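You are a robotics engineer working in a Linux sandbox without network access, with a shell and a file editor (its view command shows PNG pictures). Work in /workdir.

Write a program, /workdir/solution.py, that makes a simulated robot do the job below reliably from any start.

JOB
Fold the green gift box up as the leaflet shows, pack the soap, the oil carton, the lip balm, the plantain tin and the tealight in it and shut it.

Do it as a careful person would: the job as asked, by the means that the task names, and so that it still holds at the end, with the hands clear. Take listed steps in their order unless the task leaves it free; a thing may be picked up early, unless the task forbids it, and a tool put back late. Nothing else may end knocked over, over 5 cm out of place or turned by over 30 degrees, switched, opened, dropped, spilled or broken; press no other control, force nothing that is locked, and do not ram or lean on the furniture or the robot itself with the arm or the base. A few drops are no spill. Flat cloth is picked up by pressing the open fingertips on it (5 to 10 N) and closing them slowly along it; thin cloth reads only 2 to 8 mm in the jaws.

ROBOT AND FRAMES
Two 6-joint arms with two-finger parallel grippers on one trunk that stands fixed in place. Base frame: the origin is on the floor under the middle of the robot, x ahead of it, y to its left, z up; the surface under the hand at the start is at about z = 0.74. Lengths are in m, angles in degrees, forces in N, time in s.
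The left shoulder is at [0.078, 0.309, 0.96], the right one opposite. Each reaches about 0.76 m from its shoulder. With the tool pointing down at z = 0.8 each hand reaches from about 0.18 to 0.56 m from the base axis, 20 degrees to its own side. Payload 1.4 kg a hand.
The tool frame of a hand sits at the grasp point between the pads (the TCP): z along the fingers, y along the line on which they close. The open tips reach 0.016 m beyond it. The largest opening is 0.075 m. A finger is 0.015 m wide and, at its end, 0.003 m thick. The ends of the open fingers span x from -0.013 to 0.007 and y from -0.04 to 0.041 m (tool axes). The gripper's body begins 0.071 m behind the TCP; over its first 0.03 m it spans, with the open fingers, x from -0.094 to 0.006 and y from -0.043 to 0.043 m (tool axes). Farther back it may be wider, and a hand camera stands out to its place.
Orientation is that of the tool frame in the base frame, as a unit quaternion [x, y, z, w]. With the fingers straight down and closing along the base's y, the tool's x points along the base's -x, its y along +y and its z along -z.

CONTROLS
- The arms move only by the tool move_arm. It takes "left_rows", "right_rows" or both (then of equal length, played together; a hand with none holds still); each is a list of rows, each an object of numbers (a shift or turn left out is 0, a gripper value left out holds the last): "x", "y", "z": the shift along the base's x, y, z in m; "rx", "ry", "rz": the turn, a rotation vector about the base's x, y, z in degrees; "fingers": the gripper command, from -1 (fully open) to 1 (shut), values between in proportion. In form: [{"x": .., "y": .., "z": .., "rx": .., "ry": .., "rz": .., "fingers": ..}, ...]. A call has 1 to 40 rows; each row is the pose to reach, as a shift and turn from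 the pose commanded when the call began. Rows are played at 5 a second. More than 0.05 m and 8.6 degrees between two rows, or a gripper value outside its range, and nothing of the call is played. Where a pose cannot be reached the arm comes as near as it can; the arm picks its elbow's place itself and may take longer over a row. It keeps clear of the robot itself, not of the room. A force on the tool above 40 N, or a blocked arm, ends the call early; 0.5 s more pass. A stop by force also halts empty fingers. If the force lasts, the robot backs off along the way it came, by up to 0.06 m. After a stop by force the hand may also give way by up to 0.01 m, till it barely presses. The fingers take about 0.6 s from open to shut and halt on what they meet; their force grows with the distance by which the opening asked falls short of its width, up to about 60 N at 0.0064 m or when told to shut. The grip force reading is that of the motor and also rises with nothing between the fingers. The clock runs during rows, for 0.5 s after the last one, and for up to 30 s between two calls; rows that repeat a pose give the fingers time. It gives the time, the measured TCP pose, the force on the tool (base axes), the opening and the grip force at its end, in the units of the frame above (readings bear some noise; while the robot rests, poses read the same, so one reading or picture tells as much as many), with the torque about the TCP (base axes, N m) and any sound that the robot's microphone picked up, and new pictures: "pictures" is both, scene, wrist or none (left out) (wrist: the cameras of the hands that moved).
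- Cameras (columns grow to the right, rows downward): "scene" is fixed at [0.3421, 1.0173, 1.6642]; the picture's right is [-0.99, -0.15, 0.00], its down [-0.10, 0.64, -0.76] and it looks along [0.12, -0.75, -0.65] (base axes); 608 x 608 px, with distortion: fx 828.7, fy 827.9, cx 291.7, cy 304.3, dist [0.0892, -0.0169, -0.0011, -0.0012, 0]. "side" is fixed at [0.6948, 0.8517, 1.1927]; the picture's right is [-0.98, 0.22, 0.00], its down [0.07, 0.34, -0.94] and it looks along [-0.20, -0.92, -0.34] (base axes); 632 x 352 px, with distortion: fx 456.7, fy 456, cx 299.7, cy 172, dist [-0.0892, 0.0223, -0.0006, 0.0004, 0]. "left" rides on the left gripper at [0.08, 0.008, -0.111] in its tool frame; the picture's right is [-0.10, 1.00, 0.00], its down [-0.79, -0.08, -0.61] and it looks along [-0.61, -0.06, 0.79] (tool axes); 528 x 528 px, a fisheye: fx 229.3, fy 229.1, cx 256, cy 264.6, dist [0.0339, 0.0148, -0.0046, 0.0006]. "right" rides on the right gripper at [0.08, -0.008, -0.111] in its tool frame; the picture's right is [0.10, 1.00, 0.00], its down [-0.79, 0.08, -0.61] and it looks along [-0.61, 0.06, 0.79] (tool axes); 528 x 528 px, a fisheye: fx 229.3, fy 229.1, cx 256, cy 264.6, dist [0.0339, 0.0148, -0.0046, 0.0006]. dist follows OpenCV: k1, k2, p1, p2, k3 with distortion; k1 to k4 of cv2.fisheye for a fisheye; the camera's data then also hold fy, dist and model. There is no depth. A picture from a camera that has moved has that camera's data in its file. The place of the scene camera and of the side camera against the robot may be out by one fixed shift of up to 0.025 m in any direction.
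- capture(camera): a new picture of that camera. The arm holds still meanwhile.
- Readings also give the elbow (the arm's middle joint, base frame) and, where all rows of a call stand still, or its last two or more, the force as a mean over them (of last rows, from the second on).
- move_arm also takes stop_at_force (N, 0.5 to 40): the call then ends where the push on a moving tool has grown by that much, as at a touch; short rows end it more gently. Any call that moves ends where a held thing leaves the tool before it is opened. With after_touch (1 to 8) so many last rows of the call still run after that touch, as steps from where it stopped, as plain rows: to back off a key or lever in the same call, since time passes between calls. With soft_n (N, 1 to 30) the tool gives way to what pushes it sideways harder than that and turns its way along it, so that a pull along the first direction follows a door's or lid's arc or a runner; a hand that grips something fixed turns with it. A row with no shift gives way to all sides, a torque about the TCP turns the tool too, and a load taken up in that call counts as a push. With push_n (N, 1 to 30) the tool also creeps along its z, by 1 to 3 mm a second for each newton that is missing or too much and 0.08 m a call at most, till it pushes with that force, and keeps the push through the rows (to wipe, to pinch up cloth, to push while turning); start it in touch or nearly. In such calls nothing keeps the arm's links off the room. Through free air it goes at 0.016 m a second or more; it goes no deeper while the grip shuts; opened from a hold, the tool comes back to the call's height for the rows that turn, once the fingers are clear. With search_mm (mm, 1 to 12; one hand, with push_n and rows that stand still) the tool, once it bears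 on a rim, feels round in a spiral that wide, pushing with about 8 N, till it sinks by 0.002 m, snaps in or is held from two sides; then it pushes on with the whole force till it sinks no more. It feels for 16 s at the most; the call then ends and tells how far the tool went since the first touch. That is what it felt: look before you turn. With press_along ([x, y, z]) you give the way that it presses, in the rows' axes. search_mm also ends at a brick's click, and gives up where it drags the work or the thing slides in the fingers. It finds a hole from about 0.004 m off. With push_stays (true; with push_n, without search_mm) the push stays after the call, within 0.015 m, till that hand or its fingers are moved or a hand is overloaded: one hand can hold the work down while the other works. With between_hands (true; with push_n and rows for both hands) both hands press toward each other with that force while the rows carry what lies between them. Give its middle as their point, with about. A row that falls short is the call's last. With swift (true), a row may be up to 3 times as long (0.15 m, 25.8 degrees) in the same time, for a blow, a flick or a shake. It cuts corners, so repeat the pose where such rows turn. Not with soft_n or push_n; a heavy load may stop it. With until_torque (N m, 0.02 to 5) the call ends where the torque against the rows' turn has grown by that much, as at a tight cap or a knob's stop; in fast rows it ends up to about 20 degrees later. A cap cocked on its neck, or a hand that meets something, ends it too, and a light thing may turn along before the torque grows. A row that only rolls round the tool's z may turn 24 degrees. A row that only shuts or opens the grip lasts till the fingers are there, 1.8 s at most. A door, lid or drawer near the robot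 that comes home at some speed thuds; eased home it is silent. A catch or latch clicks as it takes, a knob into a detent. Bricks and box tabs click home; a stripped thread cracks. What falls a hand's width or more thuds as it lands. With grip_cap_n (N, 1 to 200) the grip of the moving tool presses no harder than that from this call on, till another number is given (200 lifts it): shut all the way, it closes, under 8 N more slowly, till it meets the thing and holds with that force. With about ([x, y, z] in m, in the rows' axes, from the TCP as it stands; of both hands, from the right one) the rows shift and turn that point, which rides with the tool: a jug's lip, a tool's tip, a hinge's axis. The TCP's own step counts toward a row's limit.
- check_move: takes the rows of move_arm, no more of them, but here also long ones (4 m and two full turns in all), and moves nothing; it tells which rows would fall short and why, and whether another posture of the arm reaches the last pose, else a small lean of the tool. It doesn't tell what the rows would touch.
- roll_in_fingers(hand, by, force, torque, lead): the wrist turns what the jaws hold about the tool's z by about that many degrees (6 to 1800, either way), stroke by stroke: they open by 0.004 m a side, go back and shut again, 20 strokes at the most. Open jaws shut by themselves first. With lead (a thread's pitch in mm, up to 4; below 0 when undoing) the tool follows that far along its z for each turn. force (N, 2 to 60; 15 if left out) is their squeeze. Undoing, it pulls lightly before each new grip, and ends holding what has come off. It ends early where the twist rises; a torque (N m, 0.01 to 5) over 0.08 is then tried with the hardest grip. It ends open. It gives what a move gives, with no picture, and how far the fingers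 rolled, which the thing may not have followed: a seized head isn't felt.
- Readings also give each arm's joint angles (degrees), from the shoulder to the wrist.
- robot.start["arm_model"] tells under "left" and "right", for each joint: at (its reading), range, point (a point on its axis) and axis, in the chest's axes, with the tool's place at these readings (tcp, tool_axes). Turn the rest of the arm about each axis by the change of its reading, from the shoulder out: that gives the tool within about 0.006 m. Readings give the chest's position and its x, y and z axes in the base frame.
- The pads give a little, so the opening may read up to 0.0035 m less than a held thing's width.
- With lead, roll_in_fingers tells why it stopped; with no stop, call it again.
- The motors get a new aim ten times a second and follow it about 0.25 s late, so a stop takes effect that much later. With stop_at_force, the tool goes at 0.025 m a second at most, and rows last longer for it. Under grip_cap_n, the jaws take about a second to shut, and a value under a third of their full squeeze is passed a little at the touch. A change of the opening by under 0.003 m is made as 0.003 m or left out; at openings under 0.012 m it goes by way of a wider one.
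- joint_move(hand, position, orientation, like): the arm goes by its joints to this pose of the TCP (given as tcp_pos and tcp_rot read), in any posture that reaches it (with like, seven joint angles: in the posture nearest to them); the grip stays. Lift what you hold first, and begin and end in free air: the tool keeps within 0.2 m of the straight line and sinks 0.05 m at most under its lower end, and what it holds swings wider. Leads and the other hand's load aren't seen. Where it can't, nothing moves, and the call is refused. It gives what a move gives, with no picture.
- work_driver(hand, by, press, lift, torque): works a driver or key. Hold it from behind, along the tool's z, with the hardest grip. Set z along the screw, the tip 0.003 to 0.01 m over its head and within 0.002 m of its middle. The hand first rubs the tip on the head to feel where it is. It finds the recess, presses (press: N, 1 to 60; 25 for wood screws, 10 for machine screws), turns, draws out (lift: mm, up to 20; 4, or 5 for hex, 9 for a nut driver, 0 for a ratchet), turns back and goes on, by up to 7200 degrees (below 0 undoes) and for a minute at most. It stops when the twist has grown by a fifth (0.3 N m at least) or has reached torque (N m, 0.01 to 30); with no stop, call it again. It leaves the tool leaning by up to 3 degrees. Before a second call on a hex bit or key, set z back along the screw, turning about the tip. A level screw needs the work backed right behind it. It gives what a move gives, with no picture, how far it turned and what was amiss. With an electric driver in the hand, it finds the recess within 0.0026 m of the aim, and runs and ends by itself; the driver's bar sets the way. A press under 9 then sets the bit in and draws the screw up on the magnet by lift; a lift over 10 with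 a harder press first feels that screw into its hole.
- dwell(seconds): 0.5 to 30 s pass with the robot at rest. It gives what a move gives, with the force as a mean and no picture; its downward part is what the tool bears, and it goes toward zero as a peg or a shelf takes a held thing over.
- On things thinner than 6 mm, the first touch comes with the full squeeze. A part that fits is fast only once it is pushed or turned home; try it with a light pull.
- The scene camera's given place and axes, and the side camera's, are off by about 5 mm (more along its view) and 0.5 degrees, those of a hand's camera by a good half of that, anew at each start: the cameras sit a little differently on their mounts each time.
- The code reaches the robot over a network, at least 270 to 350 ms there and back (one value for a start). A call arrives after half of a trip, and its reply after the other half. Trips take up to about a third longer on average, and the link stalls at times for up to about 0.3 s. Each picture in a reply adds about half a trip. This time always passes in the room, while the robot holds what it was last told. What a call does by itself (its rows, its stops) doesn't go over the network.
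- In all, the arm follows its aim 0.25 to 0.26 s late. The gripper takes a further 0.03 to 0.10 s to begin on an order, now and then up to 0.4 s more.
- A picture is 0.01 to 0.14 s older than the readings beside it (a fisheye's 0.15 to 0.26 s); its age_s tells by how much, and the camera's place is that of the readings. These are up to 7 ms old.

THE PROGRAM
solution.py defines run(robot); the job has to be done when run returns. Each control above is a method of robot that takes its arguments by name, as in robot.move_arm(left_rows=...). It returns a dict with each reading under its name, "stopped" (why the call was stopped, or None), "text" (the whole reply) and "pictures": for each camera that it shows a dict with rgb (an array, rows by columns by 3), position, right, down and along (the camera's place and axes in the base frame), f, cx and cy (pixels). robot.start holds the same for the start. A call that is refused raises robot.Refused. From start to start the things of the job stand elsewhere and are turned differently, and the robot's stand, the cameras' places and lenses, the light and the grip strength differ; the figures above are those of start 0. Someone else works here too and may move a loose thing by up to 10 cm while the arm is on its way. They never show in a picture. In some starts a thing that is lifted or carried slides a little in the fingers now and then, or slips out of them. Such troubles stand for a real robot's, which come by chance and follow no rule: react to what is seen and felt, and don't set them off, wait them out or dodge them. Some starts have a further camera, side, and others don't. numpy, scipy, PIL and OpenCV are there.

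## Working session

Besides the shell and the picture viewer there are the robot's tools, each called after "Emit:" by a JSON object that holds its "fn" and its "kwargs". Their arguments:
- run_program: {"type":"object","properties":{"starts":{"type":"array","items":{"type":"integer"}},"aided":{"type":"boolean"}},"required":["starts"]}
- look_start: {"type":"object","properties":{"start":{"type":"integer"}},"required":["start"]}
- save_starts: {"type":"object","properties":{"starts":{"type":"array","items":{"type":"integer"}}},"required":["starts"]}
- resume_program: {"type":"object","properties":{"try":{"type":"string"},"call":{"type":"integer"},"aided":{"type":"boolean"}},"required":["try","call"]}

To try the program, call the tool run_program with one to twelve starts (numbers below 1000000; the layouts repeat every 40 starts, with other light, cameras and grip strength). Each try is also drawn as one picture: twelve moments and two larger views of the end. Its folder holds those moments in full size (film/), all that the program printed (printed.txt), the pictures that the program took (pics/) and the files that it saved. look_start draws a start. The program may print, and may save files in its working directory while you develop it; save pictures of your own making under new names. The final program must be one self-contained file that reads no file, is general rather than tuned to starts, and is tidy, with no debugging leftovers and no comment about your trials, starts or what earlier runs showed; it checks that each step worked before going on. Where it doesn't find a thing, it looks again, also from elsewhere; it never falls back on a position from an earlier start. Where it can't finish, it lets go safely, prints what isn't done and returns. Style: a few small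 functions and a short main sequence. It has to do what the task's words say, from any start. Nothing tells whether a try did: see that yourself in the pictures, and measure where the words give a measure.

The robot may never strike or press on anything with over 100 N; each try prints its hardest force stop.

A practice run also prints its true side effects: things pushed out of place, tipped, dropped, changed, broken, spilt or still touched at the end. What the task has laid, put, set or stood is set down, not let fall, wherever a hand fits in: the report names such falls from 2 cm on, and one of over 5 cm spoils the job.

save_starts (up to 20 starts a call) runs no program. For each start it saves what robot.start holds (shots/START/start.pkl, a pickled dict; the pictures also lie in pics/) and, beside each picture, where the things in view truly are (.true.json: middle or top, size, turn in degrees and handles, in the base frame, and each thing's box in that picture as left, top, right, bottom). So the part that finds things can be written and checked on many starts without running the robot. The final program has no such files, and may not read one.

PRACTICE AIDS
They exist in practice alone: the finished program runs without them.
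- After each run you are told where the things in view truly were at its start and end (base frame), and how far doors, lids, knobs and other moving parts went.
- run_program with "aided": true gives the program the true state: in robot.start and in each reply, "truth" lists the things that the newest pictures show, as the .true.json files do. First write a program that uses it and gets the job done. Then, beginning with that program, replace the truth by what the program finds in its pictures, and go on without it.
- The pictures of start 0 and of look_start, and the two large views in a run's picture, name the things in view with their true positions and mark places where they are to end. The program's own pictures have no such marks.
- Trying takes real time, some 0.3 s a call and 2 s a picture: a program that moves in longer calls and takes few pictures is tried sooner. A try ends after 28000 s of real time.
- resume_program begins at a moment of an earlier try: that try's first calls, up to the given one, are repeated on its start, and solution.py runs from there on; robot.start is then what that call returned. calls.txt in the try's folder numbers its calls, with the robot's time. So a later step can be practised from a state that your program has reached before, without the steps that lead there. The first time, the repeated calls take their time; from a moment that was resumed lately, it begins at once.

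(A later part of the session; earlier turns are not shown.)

Emit:
{"fn": "resume_program", "kwargs": {"try": "092_start59", "call": 269, "aided": true}}

```text
start 59: the program ran to its end; ended at 769 s after 66 calls; force stops 0; side effects: none; picture: runs/094_start59/film.png
truly, at the start (base frame, m): green gift box middle [0.448, 0.008, 0.741], turned 174.0 degrees; soap middle [0.419, 0.361, 0.75], turned 78.0 degrees; green gift box inside top [0.447, 0.006, 0.743], turned 174.0 degrees; oil carton middle [0.391, -0.406, 0.751], turned 43.0 degrees; lip balm middle [0.388, -0.326, 0.751], turned 67.0 degrees; plantain tin middle [0.344, 0.28, 0.749], turned 114.0 degrees; tealight middle [0.504, 0.292, 0.748], turned -33.0 degrees; green gift box right front ear middle [0.332, 0.113, 0.741], turned to -0.0 degrees (shut 90.0, open 0.0); green gift box right side middle [0.322, 0.021, 0.741], turned to 0.0 degrees (shut 90.0, open 0.0); green gift box right lid wing middle [0.315, -0.16, 0.741], turned to 0.0 degrees (shut 90.0, open 0.0); green gift box right back ear middle [0.313, -0.07, 0.741], turned to 0.0 degrees (shut 90.0, open 0.0); green gift box wall top middle [0.46, 0.126, 0.741], turned to -0.0 degrees (shut 90.0, open 0.0); green gift box front wall middle [0.457, 0.098, 0.741], turned to -0.0 degrees (shut 90.0, open 0.0); green gift box inner wall middle [0.463, 0.153, 0.741], turned to -0.0 degrees (shut 90.0, open 0.0); green gift box lid middle [0.43, -0.169, 0.741], turned to -0.0 degrees (shut 90.0, open 0.0); green gift box back wall middle [0.438, -0.083, 0.741], turned to -0.0 degrees (shut 90.0, open 0.0)
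truly, at the end (base frame, m): green gift box middle [0.355, 0.008, 0.742], turned 178.0 degrees; soap middle [0.419, 0.361, 0.75], turned 78.0 degrees; green gift box inside top [0.355, 0.007, 0.743], turned 178.0 degrees; oil carton middle [0.391, -0.406, 0.751], turned 43.0 degrees; lip balm middle [0.438, -0.345, 0.751], turned 68.0 degrees; plantain tin middle [0.344, 0.28, 0.749], turned 114.0 degrees; tealight middle [0.504, 0.292, 0.748], turned -33.0 degrees; green gift box wall top middle [0.359, 0.127, 0.742], turned to 3.5 degrees (shut 90.0, open 0.0); green gift box inner wall middle [0.36, 0.155, 0.743], turned to -1.5 degrees (shut 90.0, open 0.0); green gift box right front ear middle [0.281, 0.078, 0.77], turned to 81.2 degrees (shut 90.0, open 0.0); green gift box front wall middle [0.358, 0.1, 0.742], turned to -0.1 degrees (shut 90.0, open 0.0); green gift box left front ear middle [0.432, 0.074, 0.769], turned to 81.3 degrees (shut 90.0, open 0.0); green gift box right side middle [0.251, 0.011, 0.766], turned to 82.0 degrees (shut 90.0, open 0.0); green gift box left side middle [0.459, 0.005, 0.766], turned to 84.9 degrees (shut 90.0, open 0.0); green gift box right back ear middle [0.276, -0.056, 0.77], turned to 82.2 degrees (shut 90.0, open 0.0); green gift box left back ear middle [0.43, -0.061, 0.768], turned to 81.4 degrees (shut 90.0, open 0.0)
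truly, parts that move: green gift box right front ear turns from 90 (shut) to 0 (open) degrees: -0 at the start, -0 to 82.4 on the way, 81.2 at the end; green gift box right side turns from 90 (shut) to 0 (open) degrees: 0 at the start, 0 to 83.5 on the way, 82 at the end; green gift box right lid wing turns from 90 (shut) to 0 (open) degrees: 0 at the start, 0 to 0 on the way, 0 at the end; green gift box right back ear turns from 90 (shut) to 0 (open) degrees: 0 at the start, 0 to 82.7 on the way, 82.2 at the end; green gift box wall top turns from 90 (shut) to 0 (open) degrees: -0 at the start, -0.4 to 15.6 on the way, 3.5 at the end; green gift box front wall turns from 90 (shut) to 0 (open) degrees: -0 at the start, -0.3 to -0 on the way, -0.1 at the end; green gift box inner wall turns from 90 (shut) to 0 (open) degrees: -0 at the start, -1.5 to 14.1 on the way, -1.5 at the end; green gift box lid turns from 90 (shut) to 0 (open) degrees: -0 at the start, -0 to -0 on the way, -0 at the end
```

Emit:
{"fn": "resume_program", "kwargs": {"try": "092_start59", "call": 269, "aided": true}}

```text
start 59: the program ran to its end; ended at 774 s after 72 calls; force stops 1, the hardest at 40 N; side effects: none; picture: runs/095_start59/film.png
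truly, at the start (base frame, m): green gift box middle [0.448, 0.008, 0.741], turned 174.0 degrees; soap middle [0.419, 0.361, 0.75], turned 78.0 degrees; green gift box inside top [0.447, 0.006, 0.743], turned 174.0 degrees; oil carton middle [0.391, -0.406, 0.751], turned 43.0 degrees; lip balm middle [0.388, -0.326, 0.751], turned 67.0 degrees; plantain tin middle [0.344, 0.28, 0.749], turned 114.0 degrees; tealight middle [0.504, 0.292, 0.748], turned -33.0 degrees; green gift box right front ear middle [0.332, 0.113, 0.741], turned to -0.0 degrees (shut 90.0, open 0.0); green gift box right side middle [0.322, 0.021, 0.741], turned to 0.0 degrees (shut 90.0, open 0.0); green gift box right lid wing middle [0.315, -0.16, 0.741], turned to 0.0 degrees (shut 90.0, open 0.0); green gift box right back ear middle [0.313, -0.07, 0.741], turned to 0.0 degrees (shut 90.0, open 0.0); green gift box wall top middle [0.46, 0.126, 0.741], turned to -0.0 degrees (shut 90.0, open 0.0); green gift box front wall middle [0.457, 0.098, 0.741], turned to -0.0 degrees (shut 90.0, open 0.0); green gift box inner wall middle [0.463, 0.153, 0.741], turned to -0.0 degrees (shut 90.0, open 0.0); green gift box lid middle [0.43, -0.169, 0.741], turned to -0.0 degrees (shut 90.0, open 0.0); green gift box back wall middle [0.438, -0.083, 0.741], turned to -0.0 degrees (shut 90.0, open 0.0)
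truly, at the end (base frame, m): green gift box middle [0.354, -0.002, 0.742], turned 180.0 degrees; soap middle [0.419, 0.361, 0.75], turned 78.0 degrees; green gift box inside top [0.354, -0.004, 0.743], turned 180.0 degrees; oil carton middle [0.391, -0.406, 0.751], turned 43.0 degrees; lip balm middle [0.438, -0.345, 0.751], turned 68.0 degrees; plantain tin middle [0.344, 0.28, 0.749], turned 114.0 degrees; tealight middle [0.504, 0.292, 0.748], turned -33.0 degrees; green gift box wall top middle [0.354, 0.117, 0.742], turned to 0.7 degrees (shut 90.0, open 0.0); green gift box inner wall middle [0.354, 0.145, 0.742], turned to -0.6 degrees (shut 90.0, open 0.0); green gift box right front ear middle [0.279, 0.065, 0.769], turned to 82.1 degrees (shut 90.0, open 0.0); green gift box front wall middle [0.354, 0.089, 0.742], turned to -0.0 degrees (shut 90.0, open 0.0); green gift box left front ear middle [0.429, 0.066, 0.769], turned to 81.3 degrees (shut 90.0, open 0.0); green gift box right side middle [0.25, -0.002, 0.766], turned to 83.9 degrees (shut 90.0, open 0.0); green gift box left side middle [0.457, -0.002, 0.766], turned to 84.9 degrees (shut 90.0, open 0.0); green gift box right back ear middle [0.277, -0.069, 0.769], turned to 82.3 degrees (shut 90.0, open 0.0); green gift box left back ear middle [0.43, -0.069, 0.768], turned to 81.5 degrees (shut 90.0, open 0.0)
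truly, parts that move: green gift box right front ear turns from 90 (shut) to 0 (open) degrees: -0 at the start, -0 to 97.2 on the way, 82.1 at the end; green gift box right side turns from 90 (shut) to 0 (open) degrees: 0 at the start, 0 to 92 on the way, 83.9 at the end; green gift box right lid wing turns from 90 (shut) to 0 (open) degrees: 0 at the start, 0 to 0 on the way, 0 at the end; green gift box right back ear turns from 90 (shut) to 0 (open) degrees: 0 at the start, 0 to 82.7 on the way, 82.3 at the end; green gift box wall top turns from 90 (shut) to 0 (open) degrees: -0 at the start, -0.4 to 9.7 on the way, 0.7 at the end; green gift box front wall turns from 90 (shut) to 0 (open) degrees: -0 at the start, -0.2 to 0.1 on the way, -0 at the end; green gift box inner wall turns from 90 (shut) to 0 (open) degrees: -0 at the start, -0.7 to 8.2 on the way, -0.6 at the end; green gift box lid turns from 90 (shut) to 0 (open) degrees: -0 at the start, -0 to -0 on the way, -0 at the end
```

```bash
cd /workdir; for d in $(ls -d runs/* | tail -2); do grep '^[VKX]' $d/log.txt | cut -c1-260; done
```

```text
V {'slow': True, 'extra': 10} sq w60 | 1+0 w60 g11 | 4+4 w60 g9 | 9+8 w60 g8 | 13+12 w59 g5 | 0+-0 w44 g0 | 0+-0 w23 g0 | 0+-0 w0 g33 | 0+-0 w0 g33 |
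K top l lean55 sway10 -0->-0 true 1 -0
V {'extra': 10} sq w58 | 0+-0 w31 g0 |
K top l lean55 sway10 -0->2 true 1 -0
V {'slow': True, 'extra': 7} sq w54 | 1+-0 w54 g11 | 4+4 w54 g10 | 8+8 w54 g9 | 12+11 w54 g6 | 16+14 w53 g4 | 1+-1 w37 g0 | 1+-1 w20 g0 | 1+-1 w0 g40 |
K top l lean55 sway10 2->2 true 1 -0
V {'extra': 7} sq w56 | 3+-2 w37 g0 |
K top l lean55 sway10 2->3 true 4 -2
V {'tilt': -2} sq w67 | 1+-0 w34 g0 |
K top l lean55 sway10 -0->-0 true 1 -0
V {'tilt': -4} sq w58 | 1+-0 w18 g0 |
K top l lean55 sway10 -0->2 true 1 -0
K top l lean55 sway10 2->2 true 1 0
V {'slow': True, 'ff': 3} sq w64 | 1+-0 w64 g11 | 5+4 w64 g10 | 10+8 w64 g8 | 1+-1 w58 g0 | 1+-1 w41 g0 | 1+-1 w20 g0 | 1+-1 w0 g30 | 1+-1 w0 g30 |
K top l lean55 sway10 2->2 true 1 -1
V {'ff': 3} sq w64 | 1+-1 w37 g0 |
K top l lean55 sway10 2->2 true 1 -1
```

```bash
cd /workdir && ls && cat solution.py && cat src/5_fold.py
```

```text
__pycache__
box.py
brief.py
build.py
cam.py
chk.py
coll.py
dev.py
exp.py
finger.py
fit0.py
kin.py
ks.sh
last.sh
lg.py
lib.py
main.py
mock.py
mont.py
old
ops.py
ops_anchor.py
pics
plan.py
replay.py
runs
shots
solution.py
src
start0
steps.py
tk.sh
v
work.py
import sys,os; sys.path.insert(0,'/workdir')
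import dev, main as M, numpy as np, exp
def go(c):
    k=int(open('/tmp/cnt').read()); open('/tmp/cnt','w').write(str(k+1))
    exp.trial(c,eval(open('/tmp/variants').read())[k])
def run(robot): dev.start(robot,M.run,go)
# ---------------------------------------------------------------- folding

# How far a panel reaches from its crease, how far from the crease's middle it may be worked, the tool's leans.
SIZES = {"side": (47.6, 40, (45, 36)), "wing": (40, 8, (45, 36)), "flap": (37.4, 60, (45, 36)),
         "top": (54, 20, (55, 46))}
# The panel that is pinched to lead a wall up, the crease before it, where, what that opens to, the forces
# across and along the wall, how far to swing, and how far the wall has to stay up.
Lead = namedtuple("Lead", "end joint v opened forces swings stays")
LEADS = {"front": Lead("inner", "top", 148, 36, (5, 0), (70, 62), 27),
         "back": Lead("flap", "flap", -258, 52, (2, 4), (58, 52), 13)}
FLOOR_SPOTS = {"front": [(-50, -30), (0, -30), (50, -30)], "back": [(-40, 0), (0, 0), (40, 0), (0, 15)]}


def approach(arm, way):
    """Goes to a way above the work and looks from there whether the box is still where it was."""
    planned = arm.cell.spot
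    arm.travel(way)
    arm.cell.look(arm)
    if (abs(arm.cell.spot - planned) > [25, 25, 8]).any():
        raise Blocked("the box has moved")


def until(done, tries, complaint=None, loose=()):
    """Makes a step repeat till it is done. After a mishap the hands back off and the loose panels are looked at."""
    def repeated(step):
        def run_step(cell, *what):
            for _ in range(tries):
                if done(cell, *what):
                    return
                try:
                    step(cell, *what)
                except Blocked:
                    cell.back_off(*loose)
            if complaint and not done(cell, *what):
                raise Failed(complaint.format(*what))
        return run_step
    return repeated


def pin(cell, hold, force):
    """Sets the shut fingers on the blank and presses it down."""
    arm, (spot, R) = cell.arms[hold.hand], hold.style
    approach(arm, pointing(carry(cell.box(), [*spot, 80]), R))
    arm.move(*[pointing(carry(cell.box(), [*spot, CARD + z]), R, press) for z, press in
               ((30, 0), (20, 0), (12, 0), (7, 0), (3, 0), (0, 0), (0, 2), (0, 5), (0, 9), (0, force))])


def fold_of(cell, name):
    """A panel's angle; two creases that bend as one are taken together."""
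    return cell.angles[name] + cell.angles.get({"top": "inner", "back": "lid"}.get(name), 0)


def is_flat(cell, name):
    return fold_of(cell, name) < 9


def strokes(cell, name):
    """The stances for the next stroke at a panel, best first."""
    panel, (length, span, leans), options = PANELS[name], SIZES[name.split()[-1]], []
    sway_cost = 0.5 if is_flat(cell, name) and "far" in name else 0.2
    for (hand, flip, sway), aside, lean in product(stances(), np.linspace(-span, span, 5 if span > 30 else 3), leans):
        spot = panel.hinge + rz(panel.out)[:2, 1] * aside
        at = in_plane(cell.box(), spot, panel.out, flip, sway)
        if is_flat(cell, name):
            ways = [at(-16, CARD, min(lean, 45), OPEN), *[at(length + 6, z, -9, length + 16, OUTER) for z in (0, 20)]]
        else:
            ways = [at(-0.7 * length, CARD, a, width) for a, width in ((lean, OPEN), (lean, 15), (0, OPEN))]
        overhang = max(0, cell.table_edge + 20 * abs(sin(panel.out)) - carry(at(-25, 0, 0, 0).pose, TIP)[0])
        cost = sway_cost * abs(sway) + 0.06 * abs(aside) + 0.9 * (leans[0] - lean) + overhang
        options.append(Option(hand, ways + [at(-25, 65, 0, OPEN)], cost, ((tuple(spot), panel.out, flip, sway), lean)))
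    return ranked(options, obstacles(cell, [name]))


def prise(arm, at, length, lean, play):
    """Starts a flat panel: one fingertip pins the blank, the other nips the panel's edge and tips it up.

    The fingertips may slide together by play, and no more, before they take hold.
    """
    width, edge = length + 16, length - 3
    level, anchor = -atan(CARD, width), edge - width
    arm.move(*[at(length + 6, z, -9, width, OUTER) for z in (20, 8)], step=12)
    arm.settle()
    arm.move(*[at(length + 6, z, -9, width, OUTER, outer=(0, press)) for z, press in ((4, 0), (0, 0), (0, 3))],
             *[at(x, 0, -9, width, OUTER, outer=(-2, 3)) for x in (length + 3, length, edge)],
             *[at(edge, 0, a, width, OUTER, outer=(0, 3)) for a in (-6, level)],
             at(edge, 0, level, width, OUTER, (0, 9.5), (0, 13)))
    arm.way = arm.way._replace(width=0)
    arm.move(at(anchor, CARD, level, width, INNER, (0, 9.5), (0, 13), ask=0), wait=1, cap=8)
    if arm.width() < width - play:
        arm.way = arm.way._replace(width=arm.width() + 4)
        arm.move(at(anchor, 20, 0, width))
        raise Blocked("a fingertip has slid")
    arm.move(at(anchor, CARD, level, width, inner=(0, 17), ask=0),
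             *[at(anchor, CARD, a, width - 2, inner=(0, 17), ask=0) for a in np.linspace(level, lean, 8)[1:]],
             turn=8, wait=1, cap=8)
    arm.way = arm.way._replace(width=arm.width())
    return anchor, lean


def set_anchor(arm, at, anchor, width, height):
    arm.move(*[at(anchor + out, z, 0, width) for out, z in ((9, height + 20), (9, height + 10), (9, 13), (0, 11))], step=12)
    arm.settle()
    arm.move(at(anchor, 7, 0, width), *[at(anchor, CARD, 0, width, inner=(0, press)) for press in (0, 2, 19)])


def squash(arm, at, length, angle, lean, most):
    """Bends a started panel to most: one fingertip pins the blank, the other finger rolls the panel over."""
    height, inset = length * sin(angle), min(69 - length * cos(angle), 1.15 * length)
    hold, anchor, path = 12 if most > 145 and angle > 30 else 0.5, -inset, []
    set_anchor(arm, at, anchor, min(OPEN, inset + length * cos(angle) + 12), height)
    inward = (at(0, 0, 0, 0).pose - at(1, 0, 0, 0).pose)[:3, 3]
    inset -= np.clip(arm.miss(arm.way.pose) @ inward, 0, 10)
    for a in np.linspace(0, lean, 8):
        ahead = min(np.degrees(np.arcsin(min((height + inset * sin(a)) / length, 1))), most - a)
        path.append((a, inset * cos(a) + length * cos(ahead) - 3))
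        if a + ahead >= most:
            break
    else:
        while -length * cos(most) > inset + (length * sin(most) - CARD / 2) * sin(a) / cos(a) - 1:
            most -= 1
        path += [(a, width) for width in np.linspace(path[-1][1], (inset * sin(most) + CARD / 2) / sin(most - a), 7)[1:]]
    arm.move(*[at(anchor, CARD, a, width, inner=(0, 19)) for a, width in path], turn=8, wait=2, cap=10)
    arm.cell.call("dwell", seconds=hold)
    return anchor, a


def stroke(arm, name, at, lean, most):
    """Bends a panel further, lets go and looks how it stays."""
    cell, length = arm.cell, SIZES[name.split()[-1]][0]
    try:
        if is_flat(cell, name):
            anchor, lean = prise(arm, at, length, min(lean, 45), 12 if name == "top" else OPEN)
        else:
            anchor, lean = squash(arm, at, length, fold_of(cell, name), lean, most)
        arm.move(at(anchor, CARD, lean, OPEN, inner=(0, 12)), at(anchor, CARD, lean - 8, OPEN, inner=(0, 4)),
                 at(anchor, 8, 0.45 * lean, OPEN), at(anchor, 20, 0.2 * lean, OPEN), turn=8)
    except Blocked:
        arm.move(arm.way._replace(width=OPEN))
    arm.move(at(-25, length + 20, 0, OPEN), turn=8)
    ears = [ear for ear, panel in PANELS.items() if panel.parent == name and ear.endswith(" ear")]
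    cell.look(arm, choices({name: ANY_ANGLE}), *[choices({ear: range(-30, 7, 3)}) for ear in ears])


def crease(cell, name, rest, most, station):
    """Creases a panel with one hand until it stays at rest, or nearly so stroke after stroke.

    A stance that has been used thrice gives way to the next best.
    """
    used, before = [], []

    def is_creased(cell):
        return fold_of(cell, name) >= rest - min(4, sum(angle > rest - 6 for angle in before))

    @until(is_creased, 45, f"the {name} is not creased")
    def next_stroke(cell):
        found = strokes(cell, name)
        if handles(cell) and (not found or found[0][0] < 18):
            slide(cell, station)
            found = strokes(cell, name)
        if not found:
            raise Failed(f"the {name} is out of reach")
        keys = [(is_flat(cell, name), option.hand, *option.style) for _, option, _ in found]
        key = keys[np.argmax([score - 5 * (used.count(key) // 3) for (score, _, _), key in zip(found, keys)])]
        arm, stance, lean = cell.arms[key[1]], *key[2:]
        above = in_plane(cell.box(), *stance)(-25, 70, 0, OPEN)
        if (abs(between(arm.way.pose, above.pose)) > [40, 40, 40, 5, 5, 8]).any():
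            cell.arms[-arm.hand].park()
            approach(arm, above)
        further = 4 * sum(angle > 35 for angle in before)
        used.append(key)
        before.append(fold_of(cell, name))
        stroke(arm, name, in_plane(cell.box(), *stance), lean, min(165, most + further))

    next_stroke(cell)


def handles(cell):
    return [side for side in ("near side", "far side") if cell.angles[side] > 55]


def slide_way(cell, spot, style, height, width):
    side, flip, sway = style
    at = in_plane(on_table(*spot), PANELS[side].hinge, PANELS[side].out, flip, sway)
    return at(15 * cos(cell.angles[side]), height, 0, width, 0)


@until(lambda cell, goal: (abs(cell.spot - goal) < [10, 15, 4]).all(), 3)
def slide(cell, goal):
    """Takes the box by a raised side and slides it to a goal."""
    found = ranked(Option(hand, [slide_way(cell, spot, style, z, 30) for z in (25, 80) for spot in (cell.spot, goal)],
                          0.3 * abs(sway), style)
                   for side in handles(cell)
                   for hand, flip, sway in stances(range(-20, 21, 10)) for style in [(side, flip, sway)])
    if not found:
        raise Failed("the box is out of reach")
    arm, style = cell.arms[found[0][1].hand], found[0][1].style
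    cell.arms[-arm.hand].park()
    approach(arm, slide_way(cell, cell.spot, style, 75, 40))
    arm.move(*[slide_way(cell, cell.spot, style, 22, width) for width in (40, 12, 0)], step=12, wait=1, cap=45)
    arm.move(slide_way(cell, goal, style, 24, 0), step=8, turn=3, wait=1, cap=45)
    arm.settle(cap=45)
    arm.move(*[slide_way(cell, goal, style, z, width) for z, width in ((23, 15), (23, 30), (75, 40))], step=12)
    cell.spot = np.array(goal, float)
    cell.look(arm)


def work_with_hold(cell, options, spots, force, what):
    """Pins the blank at one of some spots for the best option that allows it. Returns the working arm and its style."""
    cell.park()
    _, work, hold = best_pair(cell, options, spots)
    if not work:
        raise Failed(f"the {what} is out of reach")
    pin(cell, hold, force)
    return cell.arms[work.hand], work.style


def swing_options(ways, styles):
    return [Option(hand, [*down[:2], *swing[::-3], up[-1]], cost, style)
            for cost, style in styles for down, swing, up in [ways(*style)] for hand in NAME]


def swing_panel(cell, ways, styles, spots, force, what):
    """Pinches a panel and swings it while the other hand pins the blank. Returns the arm and whether it held on."""
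    arm, style = work_with_hold(cell, swing_options(ways, styles), spots, force, what)
    approach(arm, ways(*style)[0][0])
    down, swing, up = ways(*style)
    arm.move(*down[1:], step=12, wait=1, cap=15)
    arm.move(*swing, step=15, turn=8, wait=8, cap=15)
    held = arm.width() > 1.2
    arm.move(*up, step=12, turn=8, cap=15)
    return arm, held


def ear_ways(cell, name, flip, skew, start):
    """The ways to pinch an ear from above, to swing it well past square, and to let it go."""
    side = PANELS[name].parent
    u, v = np.sign(PANELS[name].hinge) * (abs(np.array(PANELS[name].hinge)) + [28, 36])
    grasp = on_panel(cell.box(), name, (u, v), PANELS[side].out + 180 + skew, flip)

    def at(angle, width=0, back=0):
        return grasp({name: angle, side: 84}, width, back)

    offset = (grasp(cell.angles, 0).pose - at(start).pose)[:3, 3]
    down = [Way(pose(share * offset) @ at(start, 0, back).pose, width)
            for share, width, back in ((1, 55, 45), (1, 55, 0), (0.6, 25, 0), (0, 12, 0), (0, 0, 0))]
    return down, [at(a) for a in np.linspace(start, 150, 12)[1:]], [at(120), at(100, 4), at(90, 20), at(90, 20, 45)]


@until(lambda cell, name, station: cell.angles[name] >= 68, 4, "the {} is not turned in")
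def turn_ear(cell, name, station):
    slide(cell, station)
    styles = [(0.2 * abs(skew) + 0.3 * turned, (flip, skew, cell.angles[name] + turned))
              for flip, skew, turned in product((1, -1), range(-20, 21, 10), (0, 10, 20, 30))]
    spots = list(product((-50, 0, 50), (-140, -180) if "front" in name else (105, 140)))
    arm, held = swing_panel(cell, partial(ear_ways, cell, name), styles, spots, 14, name)
    cell.look(arm, choices({name: range(74, 91, 2) if held else ANY_ANGLE}))
    cell.park()


def lead_ways(cell, wall, flip, sway, most):
    """The ways to pinch the raised end of the front or the back, to lead its wall up by it, and to let it go."""
    end, joint, v, opened, forces, *_ = LEADS[wall]
    grasp = on_panel(cell.box(), end, (0, v), PANELS[end].out + 180 + sway, flip)
    start, bent = cell.angles[wall], fold_of(cell, joint)

    def at(angle, bent, share=0, width=0, away=0):
        way = grasp({wall: angle, joint: bent, "lid": cell.angles["lid"] + (angle - start) / 8}, width, away)
        force = cell.box()[:3, :3] @ rx(np.sign(v) * angle) @ [0, np.sign(v) * forces[1], forces[0]]
        return way._replace(load=push(way.pose[:3, :3] @ [0, 0, 40], share * force))

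    rest, stays = 0.6 * (most - 14), (bent + opened) / 2 + 5
    return ([at(start, bent, 0, width, away) for width, away in ((40, 45), (40, 0), (12, 0), (0, 0))],
            [at(start + k * (most - start), bent + k * (opened - bent), 0.3 + 0.7 * k) for k in np.linspace(0, 1, 9)[1:]],
            [at(most - 15, opened + 10, 0.5), at(rest, stays), at(rest, stays, 0, 30), at(rest, stays, 0, 30, 45)])


@until(lambda cell, wall, station: fold_of(cell, wall) >= LEADS[wall].stays, 3, "the {} wall is not up")
def raise_wall(cell, wall, station):
    slide(cell, station)
    styles = [(0.3 * abs(sway) + 0.4 * (70 - most), (flip, sway, most))
              for flip, sway, most in product((1, -1), range(-20, 21, 10), LEADS[wall].swings)]
    arm, _ = swing_panel(cell, partial(lead_ways, cell, wall), styles, FLOOR_SPOTS[wall], 18, f"{wall} wall")
    if wall == "front":
        cell.look(arm, choices({"front": range(0, 61, 5), "top": range(35, 81, 5)}))
    else:
        cell.look(arm, choices({"back": range(0, 41, 3), "lid": range(0, 25, 4)}), choices({"flap": range(30, 90, 3)}))
    cell.park()


def roll_ways(cell, u, flip, sway):
    """Ways that push the front wall up from outside, and ways that roll the inner wall over it."""
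    at = in_plane(cell.box(), (u, 0), 90, flip, sway)

    def raising(angle, force=0, out=0, width=74):
        v = 66.5 + 36 * cos(angle) + CARD / 2 * sin(angle) + out
        z = CARD / 2 * (1 - cos(angle)) + 36 * sin(angle)
        return at(v, z, -54, width, OUTER, outer=(-force * sin(angle), -0.5 * force * cos(angle)))

    def rolling(angle, inward=0, down=0, squeeze=0):
        top, height = np.interp(angle, [0, 105, 180], [0, 98, 98]), np.interp(angle, [100, 135, 165], [36, 24, 14])
        v = 66.5 - 6.9 * sin(top) - 37 * sin(angle) + CARD / 2 * cos(angle) - 67.9
        z = 50.4 + 6.9 * cos(top) + 37 * cos(angle) + CARD / 2 * sin(angle) - height
        return at(67.9, height, -atan(z, -v), np.hypot(v, z) - squeeze, OUTER, outer=(-inward, down))

    return at, raising, rolling


def roll_options(cell):
    return [Option(hand, [raising(35, out=20), raising(90), rolling(95), rolling(150)],
                   0.4 * abs(sway) + 0.1 * abs(u), (u, flip, sway))
            for (hand, flip, sway), u in product(stances(range(-20, 21, 10)), (-20, 0, 20))
            for _, raising, rolling in [roll_ways(cell, u, flip, sway)]]


@until(lambda cell: cell.angles["inner"] > 70, 4, "the front wall is not locked")
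def lock_front(cell):
    """Rolls the front wall over the ears and squeezes it till its tabs click into the floor."""
    arm, style = work_with_hold(cell, roll_options(cell), FLOOR_SPOTS["front"], 18, "front wall")
    start, cell.heard = cell.angles["front"], ""
    approach(arm, backed(roll_ways(cell, *style)[1](start, out=16), 55))
    at, raising, rolling = roll_ways(cell, *style)
    arm.move(raising(start, out=16), step=10)
    arm.settle()
    with suppress(Blocked):
        arm.guide(*[raising(angle, force) for angle, force in ((45, 1), (56, 3), (66, 4), (75, 5), (83, 6)) if angle > start],
                  raising(88, 6), raising(90, 6, width=55), rolling(62, 6), rolling(78, 6, 1), rolling(92, 5, 3),
                  rolling(104, 3, 5), rolling(116, 2, 6, 1), rolling(128, 3, 6, 1), rolling(140, 4, 6, 1),
                  rolling(150, 4, 5, 1), rolling(160, 3, 4, 1), cap=30)
        arm.move(at(68, 14, 0, 20, OUTER, outer=(0, 3), ask=0), wait=4, cap=45)
        arm.move(*[at(68, 14, -a, width, OUTER, outer=(0, 3), ask=0) for a, width in ((5, 20), (10, 19), (5, 12), (0, 10))],
                 turn=3, wait=3, cap=45)
    arm.move(at(78, 14, 0, 30, OUTER), wait=2)
    arm.move(at(78, 30, 0, 60, OUTER), at(78, 85, -20, 74, OUTER), step=15)
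    if "click" in cell.heard:
        cell.angles.update(front=90, top=85, inner=95)
        cell.look(arm)
    else:
        cell.look(arm, choices({"front": range(35, 95, 6), "top": (65, 85), "inner": range(0, 70, 11)}))
    cell.park()
```

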